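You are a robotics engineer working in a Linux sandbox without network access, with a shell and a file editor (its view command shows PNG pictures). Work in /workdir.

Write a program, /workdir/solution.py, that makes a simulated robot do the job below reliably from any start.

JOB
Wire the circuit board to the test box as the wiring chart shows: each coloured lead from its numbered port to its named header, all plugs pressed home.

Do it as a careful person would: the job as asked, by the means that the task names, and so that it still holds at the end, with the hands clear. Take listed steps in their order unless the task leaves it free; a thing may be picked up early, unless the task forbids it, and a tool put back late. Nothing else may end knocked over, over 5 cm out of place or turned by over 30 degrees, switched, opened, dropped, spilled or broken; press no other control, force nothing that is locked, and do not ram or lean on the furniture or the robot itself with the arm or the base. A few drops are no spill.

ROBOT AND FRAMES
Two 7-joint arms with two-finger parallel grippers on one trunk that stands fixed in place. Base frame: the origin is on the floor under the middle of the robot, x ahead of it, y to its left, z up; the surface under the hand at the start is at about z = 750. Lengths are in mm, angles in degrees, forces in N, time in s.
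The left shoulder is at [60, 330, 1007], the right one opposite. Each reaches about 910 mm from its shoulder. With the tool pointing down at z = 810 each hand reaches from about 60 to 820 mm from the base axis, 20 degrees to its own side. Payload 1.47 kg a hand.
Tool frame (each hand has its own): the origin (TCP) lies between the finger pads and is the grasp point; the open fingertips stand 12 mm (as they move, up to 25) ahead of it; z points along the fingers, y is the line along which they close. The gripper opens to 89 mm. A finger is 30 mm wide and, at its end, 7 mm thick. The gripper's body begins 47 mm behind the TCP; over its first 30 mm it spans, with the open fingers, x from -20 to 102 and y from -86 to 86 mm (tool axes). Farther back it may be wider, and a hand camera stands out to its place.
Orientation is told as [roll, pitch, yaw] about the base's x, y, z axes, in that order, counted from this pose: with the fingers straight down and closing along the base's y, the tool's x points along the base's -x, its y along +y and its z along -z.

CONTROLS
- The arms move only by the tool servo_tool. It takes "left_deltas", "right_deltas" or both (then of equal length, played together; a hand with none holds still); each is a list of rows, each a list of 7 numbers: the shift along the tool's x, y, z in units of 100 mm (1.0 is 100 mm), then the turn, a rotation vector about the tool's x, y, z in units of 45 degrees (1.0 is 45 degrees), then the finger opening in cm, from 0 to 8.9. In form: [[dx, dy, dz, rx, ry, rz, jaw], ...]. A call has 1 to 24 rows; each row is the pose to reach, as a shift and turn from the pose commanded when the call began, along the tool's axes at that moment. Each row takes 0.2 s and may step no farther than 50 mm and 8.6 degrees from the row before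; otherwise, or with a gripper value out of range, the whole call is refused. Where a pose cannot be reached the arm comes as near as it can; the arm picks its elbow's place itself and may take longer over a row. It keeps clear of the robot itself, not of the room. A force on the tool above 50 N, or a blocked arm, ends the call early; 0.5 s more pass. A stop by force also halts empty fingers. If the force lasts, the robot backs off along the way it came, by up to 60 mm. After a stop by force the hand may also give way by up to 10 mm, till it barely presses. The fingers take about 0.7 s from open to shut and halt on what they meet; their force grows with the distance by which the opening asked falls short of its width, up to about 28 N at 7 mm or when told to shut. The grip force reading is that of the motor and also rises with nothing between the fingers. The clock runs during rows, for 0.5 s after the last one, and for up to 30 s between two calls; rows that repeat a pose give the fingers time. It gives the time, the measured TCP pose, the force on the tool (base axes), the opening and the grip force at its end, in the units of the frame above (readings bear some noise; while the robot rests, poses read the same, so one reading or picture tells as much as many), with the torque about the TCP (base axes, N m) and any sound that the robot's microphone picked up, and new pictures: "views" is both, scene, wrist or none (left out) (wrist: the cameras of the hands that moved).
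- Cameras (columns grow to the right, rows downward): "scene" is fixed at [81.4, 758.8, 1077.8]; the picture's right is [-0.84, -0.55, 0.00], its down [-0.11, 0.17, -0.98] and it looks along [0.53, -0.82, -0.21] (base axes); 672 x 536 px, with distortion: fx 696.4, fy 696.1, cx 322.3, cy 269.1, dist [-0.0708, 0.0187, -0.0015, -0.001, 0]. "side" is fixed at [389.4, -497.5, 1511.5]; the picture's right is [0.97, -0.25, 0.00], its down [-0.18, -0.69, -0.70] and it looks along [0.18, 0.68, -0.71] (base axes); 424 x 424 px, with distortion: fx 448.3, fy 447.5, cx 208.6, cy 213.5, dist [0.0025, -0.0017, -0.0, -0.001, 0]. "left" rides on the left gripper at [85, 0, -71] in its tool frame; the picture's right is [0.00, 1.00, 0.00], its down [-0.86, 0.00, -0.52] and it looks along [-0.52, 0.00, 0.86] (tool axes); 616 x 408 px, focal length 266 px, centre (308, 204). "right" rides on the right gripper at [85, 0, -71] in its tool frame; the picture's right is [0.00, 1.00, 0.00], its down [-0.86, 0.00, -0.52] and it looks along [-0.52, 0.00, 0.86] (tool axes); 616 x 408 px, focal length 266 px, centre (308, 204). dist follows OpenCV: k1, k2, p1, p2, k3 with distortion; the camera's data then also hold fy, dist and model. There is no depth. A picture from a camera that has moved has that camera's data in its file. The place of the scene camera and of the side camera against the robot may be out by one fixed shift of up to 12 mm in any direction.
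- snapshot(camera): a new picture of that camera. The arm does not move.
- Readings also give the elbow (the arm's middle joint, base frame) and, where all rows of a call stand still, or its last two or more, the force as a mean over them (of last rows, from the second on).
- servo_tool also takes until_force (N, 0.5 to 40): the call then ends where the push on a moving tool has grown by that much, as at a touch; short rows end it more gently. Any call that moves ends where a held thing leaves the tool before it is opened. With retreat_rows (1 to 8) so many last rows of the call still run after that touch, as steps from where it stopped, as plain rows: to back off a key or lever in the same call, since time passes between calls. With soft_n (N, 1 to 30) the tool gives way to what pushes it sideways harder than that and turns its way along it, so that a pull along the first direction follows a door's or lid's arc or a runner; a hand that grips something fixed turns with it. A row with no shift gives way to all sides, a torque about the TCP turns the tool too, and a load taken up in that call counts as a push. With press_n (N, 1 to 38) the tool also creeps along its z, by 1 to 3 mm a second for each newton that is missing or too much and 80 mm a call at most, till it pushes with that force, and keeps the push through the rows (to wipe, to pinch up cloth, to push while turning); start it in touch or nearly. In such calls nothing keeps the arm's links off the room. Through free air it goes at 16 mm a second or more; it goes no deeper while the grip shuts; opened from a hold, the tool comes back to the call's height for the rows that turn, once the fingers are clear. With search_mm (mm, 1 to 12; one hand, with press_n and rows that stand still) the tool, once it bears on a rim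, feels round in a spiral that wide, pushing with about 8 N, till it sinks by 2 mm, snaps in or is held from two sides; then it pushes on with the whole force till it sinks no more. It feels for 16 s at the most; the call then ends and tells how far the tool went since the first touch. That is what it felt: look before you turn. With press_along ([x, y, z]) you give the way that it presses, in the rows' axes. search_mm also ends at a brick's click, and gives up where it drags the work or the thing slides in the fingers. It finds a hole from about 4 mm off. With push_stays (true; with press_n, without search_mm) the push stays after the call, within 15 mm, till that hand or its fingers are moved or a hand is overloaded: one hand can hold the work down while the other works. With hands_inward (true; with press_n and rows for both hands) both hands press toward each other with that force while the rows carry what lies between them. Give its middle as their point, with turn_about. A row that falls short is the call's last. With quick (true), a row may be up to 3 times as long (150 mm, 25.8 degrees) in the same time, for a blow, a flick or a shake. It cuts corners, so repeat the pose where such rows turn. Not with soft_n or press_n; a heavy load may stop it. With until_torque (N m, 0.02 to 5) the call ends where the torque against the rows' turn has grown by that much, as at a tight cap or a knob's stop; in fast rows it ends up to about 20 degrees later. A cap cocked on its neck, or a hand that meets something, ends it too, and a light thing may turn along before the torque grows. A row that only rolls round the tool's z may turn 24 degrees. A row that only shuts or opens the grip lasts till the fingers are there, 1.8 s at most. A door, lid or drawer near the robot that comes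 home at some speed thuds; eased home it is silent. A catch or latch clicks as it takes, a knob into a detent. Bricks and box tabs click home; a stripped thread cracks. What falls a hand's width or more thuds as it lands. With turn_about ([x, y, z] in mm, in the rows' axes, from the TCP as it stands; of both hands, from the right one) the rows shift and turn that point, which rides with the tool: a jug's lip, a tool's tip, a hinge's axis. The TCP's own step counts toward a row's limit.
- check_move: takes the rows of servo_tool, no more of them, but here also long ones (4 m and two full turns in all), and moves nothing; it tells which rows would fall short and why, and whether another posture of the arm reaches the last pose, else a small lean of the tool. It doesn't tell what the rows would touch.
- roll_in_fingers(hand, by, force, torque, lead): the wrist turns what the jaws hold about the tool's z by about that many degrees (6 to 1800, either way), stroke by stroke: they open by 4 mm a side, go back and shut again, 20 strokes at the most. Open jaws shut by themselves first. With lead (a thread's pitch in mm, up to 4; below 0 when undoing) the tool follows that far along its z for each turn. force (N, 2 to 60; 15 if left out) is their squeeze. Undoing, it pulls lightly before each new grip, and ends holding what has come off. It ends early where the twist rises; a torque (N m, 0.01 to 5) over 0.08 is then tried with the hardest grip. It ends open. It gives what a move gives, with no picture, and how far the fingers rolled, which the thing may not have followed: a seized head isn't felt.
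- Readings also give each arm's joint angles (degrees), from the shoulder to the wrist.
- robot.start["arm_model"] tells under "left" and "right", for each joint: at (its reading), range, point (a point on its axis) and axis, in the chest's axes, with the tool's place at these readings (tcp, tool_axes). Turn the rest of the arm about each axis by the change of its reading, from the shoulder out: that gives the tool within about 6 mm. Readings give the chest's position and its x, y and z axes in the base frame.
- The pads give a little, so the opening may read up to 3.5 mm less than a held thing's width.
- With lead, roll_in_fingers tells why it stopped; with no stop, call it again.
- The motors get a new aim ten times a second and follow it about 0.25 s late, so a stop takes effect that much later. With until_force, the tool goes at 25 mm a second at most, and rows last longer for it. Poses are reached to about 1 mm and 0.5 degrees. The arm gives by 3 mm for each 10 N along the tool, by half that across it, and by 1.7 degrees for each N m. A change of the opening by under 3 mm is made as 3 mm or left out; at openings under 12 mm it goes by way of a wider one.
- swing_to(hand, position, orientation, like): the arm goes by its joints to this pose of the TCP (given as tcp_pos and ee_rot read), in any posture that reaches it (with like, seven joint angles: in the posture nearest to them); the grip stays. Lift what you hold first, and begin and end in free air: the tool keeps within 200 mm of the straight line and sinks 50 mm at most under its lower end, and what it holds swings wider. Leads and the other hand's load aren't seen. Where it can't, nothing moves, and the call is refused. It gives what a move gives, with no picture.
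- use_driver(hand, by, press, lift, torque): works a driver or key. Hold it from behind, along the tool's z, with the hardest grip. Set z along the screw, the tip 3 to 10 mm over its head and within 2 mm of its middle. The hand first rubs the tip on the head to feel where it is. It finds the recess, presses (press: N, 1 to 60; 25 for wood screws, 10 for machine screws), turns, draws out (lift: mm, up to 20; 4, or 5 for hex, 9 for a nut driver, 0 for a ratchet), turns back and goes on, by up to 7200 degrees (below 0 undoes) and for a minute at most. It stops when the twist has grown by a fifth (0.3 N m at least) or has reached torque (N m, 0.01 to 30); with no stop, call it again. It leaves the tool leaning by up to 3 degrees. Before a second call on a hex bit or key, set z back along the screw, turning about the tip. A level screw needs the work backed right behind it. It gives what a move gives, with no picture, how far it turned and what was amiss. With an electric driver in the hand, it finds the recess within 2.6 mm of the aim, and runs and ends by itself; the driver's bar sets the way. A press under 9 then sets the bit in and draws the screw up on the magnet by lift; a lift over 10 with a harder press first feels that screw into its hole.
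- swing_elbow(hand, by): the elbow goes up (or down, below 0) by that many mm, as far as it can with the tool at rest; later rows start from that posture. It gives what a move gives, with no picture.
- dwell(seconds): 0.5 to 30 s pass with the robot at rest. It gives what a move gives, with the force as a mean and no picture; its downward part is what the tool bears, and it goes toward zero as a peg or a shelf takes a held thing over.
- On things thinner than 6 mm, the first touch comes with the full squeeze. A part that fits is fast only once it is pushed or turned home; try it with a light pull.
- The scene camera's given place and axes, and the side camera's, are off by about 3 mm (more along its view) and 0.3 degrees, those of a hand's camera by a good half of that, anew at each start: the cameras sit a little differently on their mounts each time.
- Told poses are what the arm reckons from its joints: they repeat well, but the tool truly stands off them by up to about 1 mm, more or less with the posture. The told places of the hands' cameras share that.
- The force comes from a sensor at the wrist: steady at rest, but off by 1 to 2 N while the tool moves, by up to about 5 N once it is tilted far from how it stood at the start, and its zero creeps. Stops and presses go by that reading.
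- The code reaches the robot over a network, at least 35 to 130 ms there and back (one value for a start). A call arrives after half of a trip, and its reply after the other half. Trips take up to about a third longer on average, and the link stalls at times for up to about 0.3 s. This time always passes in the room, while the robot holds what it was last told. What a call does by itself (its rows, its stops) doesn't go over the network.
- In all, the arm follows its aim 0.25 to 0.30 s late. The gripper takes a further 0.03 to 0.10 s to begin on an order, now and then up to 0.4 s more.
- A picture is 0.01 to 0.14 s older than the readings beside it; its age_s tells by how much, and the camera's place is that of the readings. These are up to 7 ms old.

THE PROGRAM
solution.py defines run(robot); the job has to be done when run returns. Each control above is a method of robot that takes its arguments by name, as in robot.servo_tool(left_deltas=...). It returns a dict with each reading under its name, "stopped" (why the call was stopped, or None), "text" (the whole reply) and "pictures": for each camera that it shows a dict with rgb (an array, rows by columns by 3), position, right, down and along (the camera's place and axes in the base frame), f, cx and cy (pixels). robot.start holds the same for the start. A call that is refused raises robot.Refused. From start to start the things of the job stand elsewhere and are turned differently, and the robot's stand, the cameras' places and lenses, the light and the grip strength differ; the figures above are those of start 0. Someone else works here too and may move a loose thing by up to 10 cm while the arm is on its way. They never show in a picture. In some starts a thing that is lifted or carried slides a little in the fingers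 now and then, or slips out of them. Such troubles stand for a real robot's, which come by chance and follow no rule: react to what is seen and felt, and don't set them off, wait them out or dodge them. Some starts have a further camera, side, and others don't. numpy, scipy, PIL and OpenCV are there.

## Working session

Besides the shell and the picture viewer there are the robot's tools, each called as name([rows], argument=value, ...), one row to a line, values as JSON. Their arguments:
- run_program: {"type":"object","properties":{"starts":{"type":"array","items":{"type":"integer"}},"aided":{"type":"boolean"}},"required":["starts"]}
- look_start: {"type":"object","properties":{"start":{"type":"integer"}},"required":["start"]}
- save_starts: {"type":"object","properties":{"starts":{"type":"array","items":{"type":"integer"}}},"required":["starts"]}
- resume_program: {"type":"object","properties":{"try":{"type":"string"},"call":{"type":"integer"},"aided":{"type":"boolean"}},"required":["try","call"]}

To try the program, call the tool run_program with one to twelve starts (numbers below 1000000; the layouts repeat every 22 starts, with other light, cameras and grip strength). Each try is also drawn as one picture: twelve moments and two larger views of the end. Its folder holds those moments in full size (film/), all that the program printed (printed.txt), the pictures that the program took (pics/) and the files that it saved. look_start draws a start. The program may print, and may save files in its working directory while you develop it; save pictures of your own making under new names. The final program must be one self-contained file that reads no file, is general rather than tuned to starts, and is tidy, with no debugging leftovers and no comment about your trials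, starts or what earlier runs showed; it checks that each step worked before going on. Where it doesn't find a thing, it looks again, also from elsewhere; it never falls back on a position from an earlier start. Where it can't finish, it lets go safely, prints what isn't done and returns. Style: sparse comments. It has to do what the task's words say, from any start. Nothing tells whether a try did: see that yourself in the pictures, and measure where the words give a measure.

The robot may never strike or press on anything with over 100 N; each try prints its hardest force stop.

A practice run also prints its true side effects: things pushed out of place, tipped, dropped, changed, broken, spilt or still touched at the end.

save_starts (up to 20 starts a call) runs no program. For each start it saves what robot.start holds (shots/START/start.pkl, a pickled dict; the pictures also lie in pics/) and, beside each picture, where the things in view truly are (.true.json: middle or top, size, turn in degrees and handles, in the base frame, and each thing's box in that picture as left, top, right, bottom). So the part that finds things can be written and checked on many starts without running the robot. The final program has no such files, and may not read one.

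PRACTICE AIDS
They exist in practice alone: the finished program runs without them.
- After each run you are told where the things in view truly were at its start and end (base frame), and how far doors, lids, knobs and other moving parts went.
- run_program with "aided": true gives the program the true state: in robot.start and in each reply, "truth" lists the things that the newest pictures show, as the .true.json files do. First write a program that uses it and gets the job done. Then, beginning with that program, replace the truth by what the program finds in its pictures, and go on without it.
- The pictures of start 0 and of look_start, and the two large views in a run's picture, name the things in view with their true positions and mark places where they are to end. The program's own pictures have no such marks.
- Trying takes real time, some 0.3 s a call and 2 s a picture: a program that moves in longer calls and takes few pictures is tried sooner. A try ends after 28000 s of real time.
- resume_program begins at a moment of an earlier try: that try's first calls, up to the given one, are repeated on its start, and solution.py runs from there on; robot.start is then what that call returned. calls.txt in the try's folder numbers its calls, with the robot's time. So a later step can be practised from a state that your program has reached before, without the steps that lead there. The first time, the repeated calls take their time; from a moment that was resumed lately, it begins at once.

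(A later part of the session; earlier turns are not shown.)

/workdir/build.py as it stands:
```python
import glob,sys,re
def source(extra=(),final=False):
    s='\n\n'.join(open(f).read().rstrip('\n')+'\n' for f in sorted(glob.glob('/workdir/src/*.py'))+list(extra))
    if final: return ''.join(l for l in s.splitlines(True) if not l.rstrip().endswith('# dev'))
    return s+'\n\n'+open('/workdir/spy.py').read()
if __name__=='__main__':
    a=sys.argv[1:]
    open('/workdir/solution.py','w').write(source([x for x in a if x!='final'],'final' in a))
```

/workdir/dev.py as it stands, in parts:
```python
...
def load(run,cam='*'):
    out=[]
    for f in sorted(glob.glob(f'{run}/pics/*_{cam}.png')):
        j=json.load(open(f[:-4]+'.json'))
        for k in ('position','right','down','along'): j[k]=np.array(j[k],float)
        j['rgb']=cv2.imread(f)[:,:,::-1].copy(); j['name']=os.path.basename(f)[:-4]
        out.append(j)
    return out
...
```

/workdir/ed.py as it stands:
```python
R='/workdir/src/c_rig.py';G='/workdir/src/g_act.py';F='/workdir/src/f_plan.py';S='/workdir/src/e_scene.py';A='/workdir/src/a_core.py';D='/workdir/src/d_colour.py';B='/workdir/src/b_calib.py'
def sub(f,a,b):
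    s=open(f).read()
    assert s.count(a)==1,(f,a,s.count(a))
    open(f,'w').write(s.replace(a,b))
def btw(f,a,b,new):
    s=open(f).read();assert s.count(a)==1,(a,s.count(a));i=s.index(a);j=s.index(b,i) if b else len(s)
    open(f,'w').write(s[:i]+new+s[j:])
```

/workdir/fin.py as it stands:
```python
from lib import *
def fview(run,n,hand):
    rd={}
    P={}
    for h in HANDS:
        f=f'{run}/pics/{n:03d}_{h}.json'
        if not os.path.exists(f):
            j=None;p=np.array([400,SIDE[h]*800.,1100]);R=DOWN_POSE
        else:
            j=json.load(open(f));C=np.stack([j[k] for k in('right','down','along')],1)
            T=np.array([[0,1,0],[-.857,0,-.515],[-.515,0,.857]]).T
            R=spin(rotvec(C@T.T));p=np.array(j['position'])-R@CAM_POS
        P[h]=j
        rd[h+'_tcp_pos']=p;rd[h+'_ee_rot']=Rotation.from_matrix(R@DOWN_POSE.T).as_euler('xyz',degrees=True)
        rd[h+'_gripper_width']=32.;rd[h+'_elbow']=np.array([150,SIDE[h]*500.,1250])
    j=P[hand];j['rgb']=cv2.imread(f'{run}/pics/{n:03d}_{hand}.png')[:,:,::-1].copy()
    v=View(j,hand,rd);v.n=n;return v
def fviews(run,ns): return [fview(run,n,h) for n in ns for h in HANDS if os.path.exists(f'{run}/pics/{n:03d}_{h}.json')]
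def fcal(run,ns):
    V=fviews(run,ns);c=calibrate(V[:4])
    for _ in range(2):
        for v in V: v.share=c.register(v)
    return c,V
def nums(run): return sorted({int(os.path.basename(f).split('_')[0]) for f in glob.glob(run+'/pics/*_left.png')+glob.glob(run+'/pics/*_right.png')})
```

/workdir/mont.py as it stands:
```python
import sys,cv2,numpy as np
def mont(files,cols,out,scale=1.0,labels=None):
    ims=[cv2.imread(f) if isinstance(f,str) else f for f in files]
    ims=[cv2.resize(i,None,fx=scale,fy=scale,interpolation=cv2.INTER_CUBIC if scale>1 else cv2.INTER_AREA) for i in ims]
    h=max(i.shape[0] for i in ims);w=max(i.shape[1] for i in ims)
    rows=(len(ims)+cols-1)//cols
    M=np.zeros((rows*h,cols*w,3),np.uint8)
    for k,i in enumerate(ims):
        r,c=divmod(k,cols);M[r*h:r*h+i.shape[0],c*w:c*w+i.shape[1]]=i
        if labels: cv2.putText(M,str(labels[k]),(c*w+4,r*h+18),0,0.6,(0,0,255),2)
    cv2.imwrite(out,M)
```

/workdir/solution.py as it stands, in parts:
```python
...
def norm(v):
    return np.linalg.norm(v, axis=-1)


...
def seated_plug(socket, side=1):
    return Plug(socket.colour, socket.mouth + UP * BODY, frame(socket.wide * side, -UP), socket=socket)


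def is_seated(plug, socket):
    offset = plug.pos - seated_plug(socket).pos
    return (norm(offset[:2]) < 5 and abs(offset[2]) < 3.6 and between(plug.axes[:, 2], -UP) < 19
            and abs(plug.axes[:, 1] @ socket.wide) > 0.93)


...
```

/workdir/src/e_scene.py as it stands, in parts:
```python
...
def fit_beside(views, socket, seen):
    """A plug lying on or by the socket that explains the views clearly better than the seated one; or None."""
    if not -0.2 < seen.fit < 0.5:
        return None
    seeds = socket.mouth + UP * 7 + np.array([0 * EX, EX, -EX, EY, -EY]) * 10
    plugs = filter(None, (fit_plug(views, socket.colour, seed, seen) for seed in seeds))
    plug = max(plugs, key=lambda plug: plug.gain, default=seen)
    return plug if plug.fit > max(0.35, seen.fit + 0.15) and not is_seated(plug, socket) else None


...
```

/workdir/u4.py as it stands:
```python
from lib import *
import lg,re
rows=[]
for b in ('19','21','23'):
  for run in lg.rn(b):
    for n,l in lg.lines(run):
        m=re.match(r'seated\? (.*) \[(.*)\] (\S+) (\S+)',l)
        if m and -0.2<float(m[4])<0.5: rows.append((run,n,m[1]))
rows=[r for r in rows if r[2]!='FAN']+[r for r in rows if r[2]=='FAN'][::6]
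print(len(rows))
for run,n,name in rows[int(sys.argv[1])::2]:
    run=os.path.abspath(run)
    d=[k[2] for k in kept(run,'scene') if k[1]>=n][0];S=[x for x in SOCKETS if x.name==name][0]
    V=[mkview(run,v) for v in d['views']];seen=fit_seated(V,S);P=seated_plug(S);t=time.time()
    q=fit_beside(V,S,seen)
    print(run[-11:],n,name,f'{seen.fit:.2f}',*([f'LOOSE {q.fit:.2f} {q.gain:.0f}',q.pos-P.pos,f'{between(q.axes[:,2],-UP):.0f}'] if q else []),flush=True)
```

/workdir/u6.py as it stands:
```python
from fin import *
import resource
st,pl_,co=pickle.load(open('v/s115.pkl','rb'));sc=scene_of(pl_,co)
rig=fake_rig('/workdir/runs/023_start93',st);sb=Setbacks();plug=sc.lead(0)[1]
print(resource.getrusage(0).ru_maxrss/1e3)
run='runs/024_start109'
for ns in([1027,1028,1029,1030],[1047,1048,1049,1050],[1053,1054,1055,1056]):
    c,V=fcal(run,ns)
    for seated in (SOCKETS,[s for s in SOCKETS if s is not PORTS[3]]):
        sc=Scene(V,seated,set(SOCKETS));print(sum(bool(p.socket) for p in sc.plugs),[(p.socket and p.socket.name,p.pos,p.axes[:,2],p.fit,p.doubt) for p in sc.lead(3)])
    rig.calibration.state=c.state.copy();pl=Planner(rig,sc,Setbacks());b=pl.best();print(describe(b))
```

```bash
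cd /workdir && export OMP_NUM_THREADS=1 OPENBLAS_NUM_THREADS=1 && sed -i 's/rows.append((run,n,m\[1\]))/rows.append((run,int(n),m[1]))/' u4.py; timeout 240 python u4.py 0 > u40.txt 2>&1 &
cd /workdir; export OMP_NUM_THREADS=1 OPENBLAS_NUM_THREADS=1; sleep 1; timeout 240 python u4.py 1 > u41.txt 2>&1; wait; cat u40.txt u41.txt | sort | cut -c1-100 | awk '{printf "%s%s", $0, (/LOOSE/||NR%3==0)?"\n":" | "}'; cat sm.py | head -60
```

```text
019_start68 325 USB 0.42 | 019_start68 432 CPU 0.32 LOOSE 0.96 607 [ 6.24 13.94 -2.33] 38
019_start68 587 USB 0.49
019_start69 335 CPU 0.49 | 019_start69 411 FAN 0.30 | 019_start69 649 FAN 0.49
019_start69 777 USB 0.37 | 019_start69 812 USB 0.42 | 019_start70 758 USB 0.47
019_start70 792 USB 0.17 | 019_start70 843 USB 0.15 | 019_start70 891 USB 0.14
019_start71 673 FAN 0.41 | 019_start72 759 port 4 0.46 | 019_start73 950 port 4 0.42
019_start73 971 port 3 0.41 | 019_start73 999 port 3 0.39 | 019_start74 548 FAN 0.30
019_start75 571 port 3 0.41 | 019_start75 571 port 4 0.47 | 019_start75 610 port 3 0.48
019_start75 652 port 3 0.46 | 019_start75 690 port 3 0.49 | 019_start76 156 SERIAL 0.29
019_start76 169 SERIAL -0.04 | 019_start76 207 SERIAL 0.23 | 019_start76 234 SERIAL 0.02
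019_start76 262 FAN 0.46 | 019_start76 284 SERIAL 0.28 | 019_start76 444 SERIAL 0.38
019_start76 829 port 3 0.34 | 019_start77 428 FAN 0.32 | 019_start77 579 FAN 0.49
019_start79 494 FAN 0.39 | 019_start79 494 SERIAL 0.40 | 019_start79 523 SERIAL 0.37
019_start79 559 SERIAL 0.48 | 021_start81 428 FAN 0.38 | 021_start81 991 FAN 0.46
021_start81 991 port 3 0.49 | 021_start83 1064 SERIAL 0.40 | 021_start83 1145 SERIAL 0.48
021_start83 1316 SERIAL 0.47 | 021_start83 1358 SERIAL 0.49 | 021_start83 1382 SERIAL 0.44
021_start83 204 SERIAL 0.46 | 021_start83 308 SERIAL 0.49 | 021_start83 517 SERIAL 0.44
021_start83 639 SERIAL 0.38 | 021_start83 738 SERIAL 0.46 | 021_start83 799 SERIAL 0.45
021_start83 900 SERIAL 0.43 | 021_start84 194 SERIAL 0.17 | 021_start84 231 SERIAL 0.04
021_start84 419 FAN 0.46 | 021_start85 1010 USB 0.36 | 021_start85 1194 FAN 0.24
021_start85 307 USB 0.48 | 021_start86 721 FAN 0.40 | 021_start89 452 FAN 0.27
021_start89 689 FAN 0.31 LOOSE 0.47 141 [-0.39 -0.13  0.95] 176
021_start89 784 port 3 0.24 LOOSE 0.63 206 [-0.86 -5.6   1.52] 21
021_start89 853 port 4 0.27
021_start90 410 USB 0.41 | 023_start92 594 POWER 0.44 LOOSE 0.93 522 [  0.08 -10.94   4.33] 35
023_start92 608 FAN 0.42
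023_start92 787 FAN 0.35 | 023_start93 346 USB 0.49 LOOSE 0.85 308 [1.58 6.23 2.86] 26
023_start93 359 USB 0.46 LOOSE 0.83 238 [1.46 6.14 1.95] 23
023_start93 369 USB 0.47 LOOSE 0.85 310 [1.36 6.37 2.48] 25
023_start93 381 USB 0.45 LOOSE 0.82 239 [1.58 5.79 1.72] 23
023_start93 398 USB 0.48 LOOSE 0.83 320 [1.17 6.   1.9 ] 23
023_start93 410 USB 0.45 LOOSE 0.86 236 [1.7  6.28 2.58] 27
023_start93 450 USB 0.48 LOOSE 0.85 250 [1.24 5.73 3.29] 20
023_start94 650 FAN 0.38
023_start95 1394 port 3 0.48 | 023_start95 1527 port 3 0.43 | 023_start95 1546 port 3 0.44
023_start95 1573 port 3 0.45 | 023_start95 1601 port 3 0.49 | 023_start95 624 USB 0.46 LOOSE 0.89 321 [ 1.24 -7.99  2.16] 30
023_start95 641 USB 0.34 LOOSE 0.87 316 [ 0.58 -8.16  2.44] 30
023_start95 656 USB 0.46 LOOSE 0.89 326 [ 0.69 -8.03  2.73] 31
023_start95 673 USB -0.07 LOOSE 0.85 334 [ -2.07 -14.01  -0.18] 59
023_start95 699 USB 0.04 LOOSE 0.87 359 [ -1.96 -13.78  -0.11] 60
023_start95 715 USB -0.07 LOOSE 0.85 324 [ -1.99 -13.84  -0.07] 60
023_start95 735 USB 0.07 LOOSE 0.88 362 [ -2.01 -13.81  -0.05] 59
023_start95 751 USB -0.11 LOOSE 0.87 340 [ -2.13 -14.15  -0.2 ] 58
023_start95 767 USB 0.01 LOOSE 0.87 367 [ -1.89 -13.88   0.04] 59
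023_start95 785 USB -0.07 LOOSE 0.86 338 [ -2.13 -13.98  -0.24] 59
023_start95 801 USB 0.01 LOOSE 0.86 352 [ -1.98 -13.87   0.13] 59
023_start95 814 USB -0.13 LOOSE 0.86 337 [ -2.05 -14.02  -0.24] 59
023_start97 220 SERIAL 0.48
023_start97 436 port 4 0.45 | 023_start97 521 port 4 0.44 | 023_start97 593 port 4 0.49
023_start97 599 port 4 0.43 | 023_start98 230 FAN 0.49 | 023_start98 269 SERIAL 0.48
023_start98 355 SERIAL 0.37 | 023_start99 371 SERIAL 0.42 | 023_start99 387 SERIAL 0.46
023_start99 427 SERIAL 0.41 | 108 | 108
23_start100 622 FAN 0.18 | 23_start100 778 FAN 0.00 | 23_start101 664 FAN 0.35
23_start102 613 FAN 0.27 | 23_start103 628 FAN 0.18 | import sys,re
from lg import *
for a in sys.argv[1:]:
  for f in rn(a):
    out=[];print('==',os.path.basename(f))
    for n,b in lines(f):
        if b.startswith('survey'): 
            m=re.match(r'survey \[(.*?)\] (\d+)',b);c=m.group(1).split(', ');miss=''.join('brgwyo'[i].upper() for i in range(6) if c[i]!='2')
            out.append(f' |{m.group(2)}{miss}')
        elif b.startswith('STEP'):
            w=b.split()
            if w[2]=='None': out.append(' none');continue
            if w[4]=='FIRM': out.append(f' {n}:F{w[5]}');continue
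            if w[4]=='TUG': out.append(f' {n}:T{w[5][0]}{float(w[2]):.0f}')
            else: out.append(f" {n}:{w[4][0]}{float(w[2]):.0f}"+{'direct':'d','pass':'pp' if 'twice' in b else 'p','shift':'s'}[w[8]])
        elif b.startswith('SETBACK'):
            k=[v for t,v in (('missed the cord','mc'),('carried','carry'),('not seated','ns'),('moved','mv'),('slipped','slip'),('missed the plug','mp'),('get there','far'),('under','und'),('cannot take','notake'),('meet','meet'),('between pad','pinch'),('lie flat','flat')) if t in b]
            out.append('!'+(k[0] if k else b[:30]))
        elif b.startswith('spread'): out.append('^')
        elif b.startswith('SHAKE'): out.append(' SHAKE')
        elif b.startswith('Traceback') or 'Error' in b: out.append(' EXC')
        elif 'HEARD' in b: out.append('('+b.split()[-1].lower()+')')
    print(''.join(out))
```

```bash
cd /workdir && export OMP_NUM_THREADS=1 OPENBLAS_NUM_THREADS=1 && python - <<'E'
from ed import *
sub(S,'''    return plug if plug.fit > max(0.35, seen.fit + 0.15) and not is_seated(plug, socket) else None
''','''    displaced = norm(plug.pos - seated_plug(socket).pos) > 4 and not is_seated(plug, socket)
    return plug if displaced and plug.fit > max(0.35, seen.fit + 0.15) else None
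''')
E
python u6.py | cut -c1-60 && python build.py final && python -m py_compile solution.py && awk 'length>120{print FILENAME": "FNR": "length}' solution.py; grep -n "log(\|keep(\|\.trail\|# dev\|open(\|why()\|describe(\|pickle\|Tug(" solution.py; diff runs/024_start104/solution.py solution.py | grep -c '^[<>]'; python - <<'E'
import solution,builtins,dis,types,pickle,numpy as np,glob
def codes(c):
    yield c
    for k in c.co_consts:
        if isinstance(k,types.CodeType): yield from codes(k)
top=compile(open('solution.py').read(),'s','exec')
print('undefined:',{i.argval for c in codes(top) for i in dis.get_instructions(c) if i.opname=='LOAD_GLOBAL' and not hasattr(solution,i.argval) and not hasattr(builtins,i.argval)})
E
```

```text
132.74
11 [('SERIAL', array([-56. ,  55. ,  37.6]), array([-0., -0.
11 [('SERIAL', array([-56. ,  55. ,  37.6]), array([-0., -0.
14.6 r TUG white [164.46 -16.16  66.01] fit0.5 at [102.13 -3
11 [('SERIAL', array([-56. ,  55. ,  37.6]), array([-0., -0.
11 [('SERIAL', array([-56. ,  55. ,  37.6]), array([-0., -0.
14.3 l TUG white [165.43 -11.12  62.46] fit0.5 at [ 81.45 -3
11 [('SERIAL', array([-56. ,  55. ,  37.6]), array([-0., -0.
11 [('SERIAL', array([-56. ,  55. ,  37.6]), array([-0., -0.
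15.1 r white [165.85 -15.12  63.1 ] pass twice w12 o25 a67 r
1797:                picks.append(Tug(total[k], hand, target, grip, (p[k], R[k]), self.CORD_OPENING))
1829:                pinches.append(Tug(total[k], hand, plug, grip, (p[k], R[k]), widths[k] + 8))
67
undefined: set()
```

run_program(starts=[116,117,118,119,120,121,122,123,124,125])

```text
start 116: the program ran to its end; ended at 1957 s after 636 calls; force stops 0; side effects: none; picture: runs/025_start116/film.png
truly, at the start (base frame, mm): red lead middle [529.0, 140.0, 788.0]; red plug middle [444.0, 188.0, 756.0], turned 35.0 degrees; red plug middle [558.0, 23.0, 784.0], turned 143.0 degrees; blue lead middle [591.0, 180.0, 775.0]; blue plug middle [572.0, 98.0, 784.0], turned 118.0 degrees; blue plug middle [549.0, 190.0, 766.0], turned -99.0 degrees; white lead middle [526.0, 251.0, 766.0]; white plug middle [489.0, 304.0, 756.0], turned -135.0 degrees; white plug middle [500.0, 183.0, 766.0], turned -14.0 degrees; yellow lead middle [599.0, -91.0, 771.0]; yellow plug middle [655.0, 3.0, 766.0], turned -102.0 degrees; yellow plug middle [645.0, -143.0, 757.0], turned 93.0 degrees; green lead middle [625.0, -146.0, 758.0]; green plug middle [427.0, -99.0, 757.0], turned 106.0 degrees; green plug middle [754.0, -163.0, 756.0], turned 24.0 degrees; orange lead middle [636.0, -80.0, 774.0]
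truly, at the end (base frame, mm): red lead middle [676.0, 23.0, 822.0]; red plug middle [727.0, 133.0, 817.0], turned 90.0 degrees; red plug middle [620.0, 25.0, 787.0], turned 89.0 degrees; blue lead middle [665.0, 223.0, 799.0]; blue plug middle [575.0, 148.0, 787.0], turned 180.0 degrees; blue plug middle [726.0, 175.0, 817.0], turned -90.0 degrees; white lead middle [620.0, 115.0, 816.0]; white plug middle [727.0, 49.0, 817.0], turned -90.0 degrees; white plug middle [507.0, 125.0, 787.0], turned 91.0 degrees; yellow lead middle [687.0, 93.0, 804.0]; yellow plug middle [727.0, 7.0, 816.0], turned 90.0 degrees; yellow plug middle [620.0, 110.0, 787.0], turned -90.0 degrees; green lead middle [635.0, 37.0, 820.0]; green plug middle [507.0, 65.0, 787.0], turned -90.0 degrees; green plug middle [727.0, 91.0, 816.0], turned 90.0 degrees; orange lead middle [632.0, -16.0, 816.0]
All six leads are wired and pressed home.

start 117: the program ran to its end; ended at 3918 s after 1183 calls; force stops 0; side effects: none; picture: runs/025_start117/film.png
truly, at the start (base frame, mm): red lead middle [433.0, 404.0, 795.0]; red plug middle [423.0, 389.0, 784.0], turned 12.0 degrees; red plug middle [526.0, 375.0, 784.0], turned 106.0 degrees; blue lead middle [359.0, 476.0, 773.0]; blue plug middle [313.0, 404.0, 761.0], turned 98.0 degrees; blue plug middle [423.0, 541.0, 764.0], turned 176.0 degrees; white lead middle [378.0, 468.0, 772.0]; white plug middle [232.0, 463.0, 756.0], turned -76.0 degrees; white plug middle [571.0, 420.0, 767.0], turned -44.0 degrees; yellow lead middle [449.0, 352.0, 782.0]; yellow plug middle [404.0, 333.0, 765.0], turned 103.0 degrees; yellow plug middle [483.0, 440.0, 784.0], turned 162.0 degrees; green lead middle [537.0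, 428.0, 791.0]; green plug middle [397.0, 504.0, 765.0], turned -31.0 degrees; orange lead middle [357.0, 353.0, 776.0]; orange plug middle [371.0, 374.0, 764.0], turned 21.0 degrees
truly, at the end (base frame, mm): red lead middle [535.0, 458.0, 817.0]; red plug middle [526.0, 573.0, 817.0], turned 135.0 degrees; red plug middle [527.0, 421.0, 787.0], turned 135.0 degrees; blue lead middle [461.0, 514.0, 816.0]; blue plug middle [408.0, 475.0, 787.0], turned -135.0 degrees; blue plug middle [497.0, 602.0, 817.0], turned 135.0 degrees; white lead middle [466.0, 480.0, 824.0]; white plug middle [376.0, 412.0, 787.0], turned -45.0 degrees; white plug middle [586.0, 513.0, 816.0], turned 135.0 degrees; yellow lead middle [537.0, 536.0, 843.0]; yellow plug middle [467.0, 481.0, 787.0], turned 134.0 degrees; yellow plug middle [615.0, 484.0, 817.0], turned -44.0 degrees; green lead middle [480.0, 478.0, 812.0]; green plug middle [419.0, 369.0, 787.0], turned 135.0 degrees; green plug middle [556.0, 543.0, 817.0], turned 135.0 degrees; orange lead middle [557.0, 410.0, 828.0]
All six leads are wired and pressed home.

start 118: the program ran to its end; ended at 2749 s after 942 calls; force stops 0; side effects: none; picture: runs/025_start118/film.png
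truly, at the start (base frame, mm): red lead middle [488.0, 36.0, 764.0]; red plug middle [453.0, 141.0, 758.0], turned -85.0 degrees; red plug middle [438.0, -138.0, 758.0], turned 80.0 degrees; blue lead middle [546.0, 19.0, 791.0]; blue plug middle [614.0, 56.0, 784.0], turned 51.0 degrees; blue plug middle [507.0, -91.0, 784.0], turned 25.0 degrees; white lead middle [538.0, -26.0, 788.0]; white plug middle [500.0, -137.0, 765.0], turned -111.0 degrees; white plug middle [575.0, 86.0, 769.0], turned -37.0 degrees; yellow lead middle [586.0, -256.0, 765.0]; yellow plug middle [654.0, -138.0, 764.0], turned -73.0 degrees; yellow plug middle [478.0, -237.0, 756.0], turned -22.0 degrees; green lead middle [652.0, -173.0, 776.0]; green plug middle [745.0, -258.0, 756.0], turned -81.0 degrees; green plug middle [653.0, -68.0, 765.0], turned -154.0 degrees; orange lead middle [646.0, -85.0, 785.0]
truly, at the end (base frame, mm): red lead middle [644.0, -61.0, 801.0]; red plug middle [727.0, 33.0, 816.0], turned 89.0 degrees; red plug middle [620.0, -75.0, 787.0], turned -89.0 degrees; blue lead middle [628.0, 87.0, 802.0]; blue plug middle [575.0, 47.0, 788.0], turned 0.0 degrees; blue plug middle [727.0, 75.0, 816.0], turned -91.0 degrees; white lead middle [617.0, -38.0, 816.0]; white plug middle [507.0, 24.0, 787.0], turned 89.0 degrees; white plug middle [727.0, -51.0, 816.0], turned 90.0 degrees; yellow lead middle [655.0, -18.0, 806.0]; yellow plug middle [727.0, -93.0, 817.0], turned 89.0 degrees; yellow plug middle [620.0, 10.0, 787.0], turned -91.0 degrees; green lead middle [593.0, -37.0, 829.0]; green plug middle [727.0, -9.0, 816.0], turned -91.0 degrees; green plug middle [507.0, -35.0, 787.0], turned -90.0 degrees; orange lead middle [617.0, -94.0, 813.0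]
All six leads are wired and pressed home.

start 119: the program ran to its end; ended at 2683 s after 897 calls; force stops 1, the hardest at 50 N; side effects: suction cup tipped; picture: runs/025_start119/film.png
truly, at the start (base frame, mm): red lead middle [488.0, -54.0, 770.0]; red plug middle [509.0, -88.0, 764.0], turned 84.0 degrees; red plug middle [471.0, -70.0, 764.0], turned 10.0 degrees; blue lead middle [626.0, 120.0, 789.0]; blue plug middle [636.0, 31.0, 784.0], turned 133.0 degrees; blue plug middle [626.0, 140.0, 768.0], turned 44.0 degrees; white lead middle [600.0, 160.0, 780.0]; white plug middle [744.0, 224.0, 757.0], turned -53.0 degrees; white plug middle [498.0, 72.0, 784.0], turned 90.0 degrees; yellow lead middle [565.0, -16.0, 776.0]; yellow plug middle [608.0, -106.0, 766.0], turned -19.0 degrees; yellow plug middle [510.0, 135.0, 764.0], turned 116.0 degrees; green lead middle [612.0, -200.0, 760.0]; green plug middle [442.0, -170.0, 756.0], turned 48.0 degrees; green plug middle [748.0, -149.0, 765.0], turned -150.0 degrees; orange lead middle [748.0, -19.0, 783.0]
truly, at the end (base frame, mm): red lead middle [649.0, -14.0, 807.0]; red plug middle [727.0, 83.0, 817.0], turned 89.0 degrees; red plug middle [620.0, -25.0, 787.0], turned -90.0 degrees; blue lead middle [591.0, 94.0, 824.0]; blue plug middle [575.0, 98.0, 787.0], turned 0.0 degrees; blue plug middle [727.0, 125.0, 817.0], turned 89.0 degrees; white lead middle [625.0, 71.0, 820.0]; white plug middle [727.0, -1.0, 816.0], turned -90.0 degrees; white plug middle [507.0, 75.0, 787.0], turned 90.0 degrees; yellow lead middle [681.0, 45.0, 816.0]; yellow plug middle [727.0, -43.0, 817.0], turned 91.0 degrees; yellow plug middle [620.0, 60.0, 787.0], turned 91.0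 degrees; green lead middle [607.0, -25.0, 797.0]; green plug middle [507.0, 15.0, 787.0], turned -90.0 degrees; green plug middle [727.0, 41.0, 817.0], turned -90.0 degrees; orange lead middle [651.0, -60.0, 841.0]
All six leads are wired and pressed home.

start 120: the program ran to its end; ended at 3018 s after 1216 calls; force stops 0; side effects: none; picture: runs/025_start120/film.png
truly, at the start (base frame, mm): red lead middle [608.0, 156.0, 776.0]; red plug middle [654.0, 140.0, 765.0], turned 14.0 degrees; red plug middle [657.0, 82.0, 765.0], turned -37.0 degrees; blue lead middle [663.0, 129.0, 795.0]; blue plug middle [554.0, 19.0, 777.0], turned -99.0 degrees; white lead middle [543.0, 170.0, 786.0]; white plug middle [442.0, 115.0, 758.0], turned 126.0 degrees; white plug middle [552.0, 75.0, 784.0], turned -144.0 degrees; yellow lead middle [555.0, 22.0, 799.0]; yellow plug middle [601.0, 22.0, 784.0], turned 48.0 degrees; yellow plug middle [604.0, 98.0, 784.0], turned 155.0 degrees; green lead middle [564.0, 51.0, 790.0]; green plug middle [454.0, -45.0, 761.0], turned 28.0 degrees; green plug middle [565.0, 185.0, 780.0], turned -28.0 degrees; orange lead middle [669.0, 34.0, 786.0]; orange plug middle [618.0, 193.0, 784.0], turned 162.0 degrees
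truly, at the end (base frame, mm): red lead middle [696.0, 83.0, 824.0]; red plug middle [727.0, 183.0, 816.0], turned 90.0 degrees; red plug middle [620.0, 75.0, 787.0], turned -91.0 degrees; blue lead middle [625.0, 193.0, 828.0]; blue plug middle [575.0, 198.0, 787.0], turned 179.0 degrees; blue plug middle [727.0, 225.0, 816.0], turned -90.0 degrees; white lead middle [642.0, 177.0, 809.0]; white plug middle [727.0, 99.0, 816.0], turned 87.0 degrees; white plug middle [507.0, 175.0, 787.0], turned -91.0 degrees; yellow lead middle [624.0, 115.0, 829.0]; yellow plug middle [620.0, 160.0, 787.0], turned 90.0 degrees; yellow plug middle [727.0, 57.0, 817.0], turned 91.0 degrees; green lead middle [616.0, 130.0, 810.0]; green plug middle [507.0, 115.0, 787.0], turned 89.0 degrees; green plug middle [727.0, 141.0, 816.0], turned -90.0 degrees; orange lead middle [675.0, 36.0, 825.0]
All six leads are wired and pressed home.

start 121: the program ran to its end; ended at 2202 s after 748 calls; force stops 0; side effects: none; picture: runs/025_start121/film.png
truly, at the start (base frame, mm): red lead middle [504.0, 144.0, 775.0]; red plug middle [536.0, 234.0, 764.0], turned -114.0 degrees; red plug middle [453.0, 39.0, 760.0], turned 40.0 degrees; blue lead middle [517.0, 281.0, 766.0]; blue plug middle [444.0, 231.0, 756.0], turned 31.0 degrees; blue plug middle [571.0, 250.0, 765.0], turned -96.0 degrees; white lead middle [566.0, 216.0, 769.0]; white plug middle [660.0, 253.0, 771.0], turned -64.0 degrees; white plug middle [463.0, 128.0, 764.0], turned -103.0 degrees; yellow lead middle [626.0, -46.0, 778.0]; yellow plug middle [624.0, 4.0, 765.0], turned -48.0 degrees; yellow plug middle [632.0, 38.0, 784.0], turned 8.0 degrees; green lead middle [657.0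, 80.0, 797.0]; green plug middle [635.0, 127.0, 784.0], turned 84.0 degrees; green plug middle [540.0, 7.0, 765.0], turned 113.0 degrees; orange lead middle [615.0, -59.0, 764.0]
truly, at the end (base frame, mm): red lead middle [665.0, 163.0, 821.0]; red plug middle [620.0, 75.0, 787.0], turned 90.0 degrees; red plug middle [727.0, 183.0, 817.0], turned -89.0 degrees; blue lead middle [641.0, 228.0, 823.0]; blue plug middle [575.0, 197.0, 787.0], turned 180.0 degrees; blue plug middle [727.0, 225.0, 817.0], turned 90.0 degrees; white lead middle [654.0, 178.0, 830.0]; white plug middle [727.0, 99.0, 817.0], turned -90.0 degrees; white plug middle [507.0, 175.0, 787.0], turned -90.0 degrees; yellow lead middle [668.0, 111.0, 821.0]; yellow plug middle [727.0, 57.0, 816.0], turned -91.0 degrees; yellow plug middle [619.0, 160.0, 787.0], turned -90.0 degrees; green lead middle [612.0, 95.0, 832.0]; green plug middle [507.0, 115.0, 787.0], turned -90.0 degrees; green plug middle [727.0, 141.0, 816.0], turned -90.0 degrees; orange lead middle [609.0, -3.0, 797.0]
All six leads are wired and pressed home.

start 122: the program ran to its end; ended at 3892 s after 1290 calls; force stops 0; side effects: suction cup tipped; suction cup tipped; picture: runs/025_start122/film.png
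truly, at the start (base frame, mm): red lead middle [538.0, 94.0, 777.0]; red plug middle [655.0, 1.0, 765.0], turned -26.0 degrees; red plug middle [442.0, 204.0, 756.0], turned 30.0 degrees; blue lead middle [637.0, 127.0, 784.0]; blue plug middle [452.0, 147.0, 757.0], turned 38.0 degrees; white lead middle [573.0, 193.0, 763.0]; white plug middle [520.0, 126.0, 764.0], turned -88.0 degrees; white plug middle [647.0, 157.0, 764.0], turned -80.0 degrees; yellow lead middle [549.0, -112.0, 776.0]; yellow plug middle [463.0, -26.0, 764.0], turned 60.0 degrees; yellow plug middle [630.0, -62.0, 784.0], turned 140.0 degrees; green lead middle [527.0, -160.0, 763.0]; green plug middle [606.0, -119.0, 764.0], turned -173.0 degrees; green plug middle [461.0, -91.0, 763.0], turned -69.0 degrees; orange lead middle [652.0, -36.0, 769.0]; orange plug middle [735.0, -196.0, 758.0], turned -169.0 degrees
truly, at the end (base frame, mm): red lead middle [644.0, 17.0, 794.0]; red plug middle [727.0, 83.0, 817.0], turned -90.0 degrees; red plug middle [620.0, -25.0, 787.0], turned -90.0 degrees; blue lead middle [676.0, 96.0, 822.0]; blue plug middle [575.0, 99.0, 788.0], turned -180.0 degrees; blue plug middle [727.0, 125.0, 816.0], turned -91.0 degrees; white lead middle [615.0, 59.0, 814.0]; white plug middle [727.0, -1.0, 817.0], turned 90.0 degrees; white plug middle [507.0, 74.0, 787.0], turned 89.0 degrees; yellow lead middle [678.0, 45.0, 809.0]; yellow plug middle [727.0, -43.0, 817.0], turned -89.0 degrees; yellow plug middle [620.0, 60.0, 787.0], turned 89.0 degrees; green lead middle [607.0, -5.0, 813.0]; green plug middle [727.0, 41.0, 817.0], turned 90.0 degrees; green plug middle [507.0, 15.0, 787.0], turned 90.0 degrees; orange lead middle [634.0, -56.0, 816.0]
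All six leads are wired and pressed home.

start 123: the program ran to its end; ended at 1951 s after 738 calls; force stops 0; side effects: none; picture: runs/025_start123/film.png
truly, at the start (base frame, mm): red lead middle [424.0, -68.0, 732.0]; red plug middle [447.0, -36.0, 757.0], turned 60.0 degrees; red plug middle [464.0, -1.0, 773.0], turned -37.0 degrees; blue lead middle [566.0, 243.0, 760.0]; blue plug middle [442.0, 200.0, 756.0], turned 162.0 degrees; blue plug middle [572.0, 134.0, 766.0], turned -144.0 degrees; white lead middle [575.0, 17.0, 772.0]; white plug middle [664.0, 120.0, 765.0], turned -4.0 degrees; white plug middle [601.0, -97.0, 764.0], turned 16.0 degrees; yellow lead middle [478.0, -13.0, 799.0]; yellow plug middle [531.0, 93.0, 784.0], turned -79.0 degrees; yellow plug middle [530.0, -29.0, 784.0], turned -146.0 degrees; green lead middle [602.0, -83.0, 775.0]; green plug middle [543.0, -88.0, 764.0], turned -102.0 degrees; green plug middle [619.0, 37.0, 784.0], turned -36.0 degrees; orange lead middle [669.0, -30.0, 778.0]
truly, at the end (base frame, mm): red lead middle [648.0, 39.0, 829.0]; red plug middle [727.0, 83.0, 817.0], turned 89.0 degrees; red plug middle [620.0, -25.0, 787.0], turned -91.0 degrees; blue lead middle [685.0, 72.0, 832.0]; blue plug middle [575.0, 98.0, 787.0], turned 180.0 degrees; blue plug middle [727.0, 125.0, 816.0], turned 89.0 degrees; white lead middle [582.0, 47.0, 813.0]; white plug middle [507.0, 75.0, 787.0], turned -90.0 degrees; white plug middle [727.0, -1.0, 817.0], turned -89.0 degrees; yellow lead middle [682.0, 64.0, 820.0]; yellow plug middle [726.0, -43.0, 817.0], turned 90.0 degrees; yellow plug middle [620.0, 60.0, 787.0], turned 90.0 degrees; green lead middle [591.0,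 -8.0, 809.0]; green plug middle [507.0, 15.0, 787.0], turned 90.0 degrees; green plug middle [727.0, 41.0, 817.0], turned -91.0 degrees; orange lead middle [611.0, -8.0, 810.0]
All six leads are wired and pressed home.

start 124: the program ran to its end; ended at 2600 s after 873 calls; force stops 0; side effects: none; picture: runs/025_start124/film.png
truly, at the start (base frame, mm): red lead middle [536.0, 195.0, 775.0]; red plug middle [601.0, 114.0, 784.0], turned -20.0 degrees; red plug middle [479.0, 185.0, 764.0], turned -93.0 degrees; blue lead middle [728.0, -1.0, 780.0]; blue plug middle [655.0, 93.0, 766.0], turned -71.0 degrees; blue plug middle [767.0, -124.0, 764.0], turned 84.0 degrees; white lead middle [477.0, 84.0, 768.0]; white plug middle [442.0, 36.0, 756.0], turned -85.0 degrees; white plug middle [454.0, 108.0, 760.0], turned -135.0 degrees; yellow lead middle [612.0, -197.0, 764.0]; yellow plug middle [627.0, -95.0, 768.0], turned -16.0 degrees; yellow plug middle [526.0, -89.0, 768.0], turned 17.0 degrees; green lead middle [691.0, -64.0, 783.0]; green plug middle [763.0, -177.0, 756.0], turned 72.0 degrees; green plug middle [582.0, 51.0, 781.0], turned 33.0 degrees; orange lead middle [579.0, 46.0, 782.0]
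truly, at the end (base frame, mm): red lead middle [714.0, 5.0, 822.0]; red plug middle [620.0, -25.0, 787.0], turned 90.0 degrees; red plug middle [727.0, 83.0, 817.0], turned -91.0 degrees; blue lead middle [597.0, 101.0, 819.0]; blue plug middle [727.0, 125.0, 817.0], turned 90.0 degrees; blue plug middle [575.0, 98.0, 787.0], turned 180.0 degrees; white lead middle [619.0, 63.0, 827.0]; white plug middle [507.0, 75.0, 787.0], turned 90.0 degrees; white plug middle [727.0, -1.0, 816.0], turned 90.0 degrees; yellow lead middle [634.0, 34.0, 806.0]; yellow plug middle [727.0, -43.0, 817.0], turned 89.0 degrees; yellow plug middle [620.0, 60.0, 787.0], turned 90.0 degrees; green lead middle [622.0, -17.0, 816.0]; green plug middle [727.0, 41.0, 817.0], turned -90.0 degrees; green plug middle [507.0, 15.0, 787.0], turned -89.0 degrees; orange lead middle [675.0, -49.0, 824.0]
All six leads are wired and pressed home.

start 125: the program ran to its end; ended at 4153 s after 1415 calls; force stops 1, the hardest at 50 N; side effects: none; picture: runs/025_start125/film.png
truly, at the start (base frame, mm): red lead middle [588.0, -20.0, 770.0]; red plug middle [655.0, -132.0, 766.0], turned 50.0 degrees; red plug middle [578.0, 52.0, 766.0], turned -105.0 degrees; blue lead middle [543.0, 27.0, 780.0]; blue plug middle [511.0, -111.0, 784.0], turned 170.0 degrees; blue plug middle [477.0, 155.0, 756.0], turned 121.0 degrees; white lead middle [622.0, -5.0, 781.0]; white plug middle [457.0, 16.0, 764.0], turned 6.0 degrees; yellow lead middle [526.0, -186.0, 789.0]; yellow plug middle [476.0, -242.0, 764.0], turned -102.0 degrees; yellow plug middle [498.0, -72.0, 784.0], turned 86.0 degrees; green lead middle [545.0, -175.0, 767.0]; green plug middle [465.0, -72.0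, 764.0], turned -81.0 degrees; green plug middle [634.0, -196.0, 764.0], turned 106.0 degrees; orange lead middle [628.0, -141.0, 790.0]; orange plug middle [590.0, -47.0, 785.0], turned -9.0 degrees
truly, at the end (base frame, mm): red lead middle [711.0, -69.0, 826.0]; red plug middle [727.0, -17.0, 816.0], turned 91.0 degrees; red plug middle [620.0, -125.0, 787.0], turned 90.0 degrees; blue lead middle [635.0, 2.0, 804.0]; blue plug middle [575.0, -2.0, 787.0], turned -180.0 degrees; blue plug middle [727.0, 25.0, 817.0], turned 89.0 degrees; white lead middle [602.0, -66.0, 804.0]; white plug middle [727.0, -101.0, 817.0], turned 90.0 degrees; white plug middle [507.0, -25.0, 787.0], turned 90.0 degrees; yellow lead middle [696.0, -69.0, 821.0]; yellow plug middle [620.0, -40.0, 787.0], turned 89.0 degrees; yellow plug middle [727.0, -143.0, 817.0], turned -89.0 degrees; green lead middle [611.0, -82.0, 813.0]; green plug middle [507.0, -85.0, 787.0], turned 91.0 degrees; green plug middle [727.0, -60.0, 817.0], turned -92.0 degrees; orange lead middle [649.0, -144.0, 811.0]
All six leads are wired and pressed home.
```

```bash
cd /workdir && cat > u8.py <<'E'
import cv2,glob,numpy as np
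from mont import mont
out=[]
for s in (119,122):
    for f in sorted(glob.glob(f'runs/025_start{s}/film/*.png')):
        im=cv2.imread(f);h,w=im.shape[:2];im=cv2.resize(im[int(h*.15):int(h*.65),:int(w*.6)],(400,266));cv2.putText(im,f'{s} '+f.split('/')[-1],(5,15),0,.5,(0,0,255));out.append(im)
mont(out,4,'v/a.png')
E
python u8.py; cat spy.py | head -60; for d in $(ls runs | cut -c1-3 | sort -u); do echo $d $(for r in runs/${d}_*; do tail -1 $r/calls.txt | cut -d' ' -f2; done); done; grep -h -i -A8 "suction" shots/9/pics/*scene.true.json | head -5; python - <<'E'
import json,glob
for s in (9,12):
    seen=set()
    for f in glob.glob(f'/workdir/shots/{s}/pics/*.true.json'):
        j=json.load(open(f)); j=j if isinstance(j,list) else j.get('things',j)
        for t in j:
            k=(t['name'],str(t.get('centre',t.get('top'))),str(t.get('size')))
            if k not in seen and 'plug' not in k[0] and 'lead' not in k[0]: seen.add(k);print(s,*k)
E
```

```text
import pickle, time, traceback
np.set_printoptions(precision=1, suppress=True, linewidth=220)
_run = run
SPY = {'n': 0, 't': 0}
def log(*a):
    a = ['STOP ' + x.split(': ', 1)[-1][:32] if isinstance(x, str) and x.startswith('stopped') else x for x in a]
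    a = [round(float(x), 2) if isinstance(x, (float, np.floating)) else x for x in a]
    print(f"[{SPY['n']} t={SPY['t']:.0f} r={time.time() - SPY['t0']:.0f} c={time.process_time():.0f}]", *a, file=SPY['log'], flush=True)
def describe(k):
    if k is None: return None
    if isinstance(k, Firming): return f'{k.cost:.1f} {k.hand[0]} FIRM {k.plug.socket.name.replace(" ","")} tilt{between(k.pose[1][:,2],-UP):.0f}'
    if isinstance(k, Tug): return f"{k.cost:.1f} {k.hand[0]} TUG {COLOURS[k.plug.colour]} {k.plug.pos} fit{k.plug.fit:.1f} at {shifted(k.pose, UP * TIP)[0]} tilt{between(k.pose[1][:,2],-UP):.0f}"
    g=k.grip;return f"{k.cost:.1f} {k.hand[0]} {COLOURS[k.plug.colour]} {k.plug.pos} {k.way} w{g.width[0]:.0f} o{k.opening:.0f} a{g.area[0]:.0f} r{g.rear[0]:.0f} f{g.front[0]:.0f} ang{g.angle()[0]:.0f} tilt{between(k.pose[1][:,2],-UP):.0f} roll{k.roll:.0f}"
def keep(tag, obj):
    def strip(o):
        if isinstance(o, View):
            return {k: v for k, v in o.__dict__.items() if k in ('hand', 'f', 'centre', 'pos', 'axes', 'grippers', 'limbs', 'file', 'told_pos', 'told_axes', 'reading')}
        if isinstance(o, Socket): return o.name
        if isinstance(o, (list, tuple)): return [strip(x) for x in o]
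        if isinstance(o, dict): return {strip(k): strip(v) for k, v in o.items()}
        if hasattr(o, '__dataclass_fields__'): return {k: strip(v) for k, v in o.__dict__.items()}
        return o
    with open('keep.pkl', 'ab') as f: pickle.dump((tag, SPY['n'], strip(obj)), f)
_vinit = View.__init__
def _vi(self, picture, hand, reading):
    _vinit(self, picture, hand, reading); self.file = picture.get('file', '000_' + hand)
View.__init__ = _vi
class Spy:
    def __init__(self, robot):
        self._r = robot; self.start = robot.start; self.Refused = robot.Refused
    def __getattr__(self, name):
        f = getattr(self._r, name)
        def call(**kw):
            SPY['n'] += 1
            r = f(**kw)
            SPY['t'] = r.get('t', SPY['t'])
            for l in r.get('text', '').splitlines():
                if l.startswith('heard') and l != 'heard: snap': log('   ', l.upper())
            for c, p in (r.get('pictures') or {}).items(): p['file'] = f"{SPY['n']:03d}_{c}"
            with open('calls.pkl', 'ab') as o:
                pickle.dump((SPY['n'], name, kw, {**r, 'pictures': {c: {k: v for k, v in p.items() if k != 'rgb'} for c, p in (r.get('pictures') or {}).items()}}), o)
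            return r
        return call
def why():
    import sys
    e = sys.exc_info()[1]
    return e if isinstance(e, Setback) else traceback.format_exc()
def run(robot):
    SPY['log'] = open('log.txt', 'w'); SPY['t0'] = time.time()
    with open('calls.pkl', 'wb') as o: pickle.dump((0, 'start', {}, {**robot.start, 'pictures': {c: {k: v for k, v in p.items() if k != 'rgb'} for c, p in robot.start['pictures'].items()}}), o)
    try:
        _run(Spy(robot))
    except Exception:
        log(traceback.format_exc()); print(traceback.format_exc()[-300:])
    import resource
    log('end', resource.getrusage(resource.RUSAGE_SELF).ru_maxrss // 1024, 'MB')
003 16.4
004 68.8 71.0 67.7 67.6
005 129.3
006 219.2
007 15.1 29.3
008 20.6 21.6 19.6 21.1 21.6 14.5 20.2 19.7 14.8 15.2
009 19.6 21.3 15.2 20.2 22.3 14.8 20.4 15.9 21.6 21.8
010 447.2 400.5 471.2 430.8 366.7 358.3
011 490.4 434.6 737.3 428.3 283.7 316.6 409.4 406.4 477.1 891.6 278.6 541.0
012 161.0
013
014 156.7 177.6
015 2455.1 225.6 3033.1 3842.3 3999.9 2201.8 1599.3 4083.1 2238.5 2681.0 3711.9 3487.5
016 770.0
017 2700.6 3285.7 2822.9 2393.9 2609.2 1658.2 2469.0 2679.7 2391.3 2283.6 2633.5 1863.8
018 1138.1
019 3480.4 3018.6 2691.7 2104.9 2349.2 3507.0 1815.9 2105.6 2546.6 1974.0 1982.2 2557.4
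020 360.7
021 2812.9 2780.5 2609.4 4299.4 2124.9 3840.2 2166.0 1881.7 2308.6 3323.2 2810.5 2651.3
022 269.2
023 2861.8 2229.7 2594.0 3744.3 2682.0 3101.5 2100.7 5667.8 3121.9 1868.8 2402.6 2039.3
024 2613.2 2436.5 3070.8 6383.5 3286.5 3016.1 3353.7 2228.4 3166.1 3107.8 3355.8 2446.6
025 1957.0 3918.2 2749.2 2682.7 3017.8 2201.6 3891.7 1950.8 2600.1 4152.7tail: cannot open 'runs/013_start7/calls.txt' for reading: No such file or directory
```

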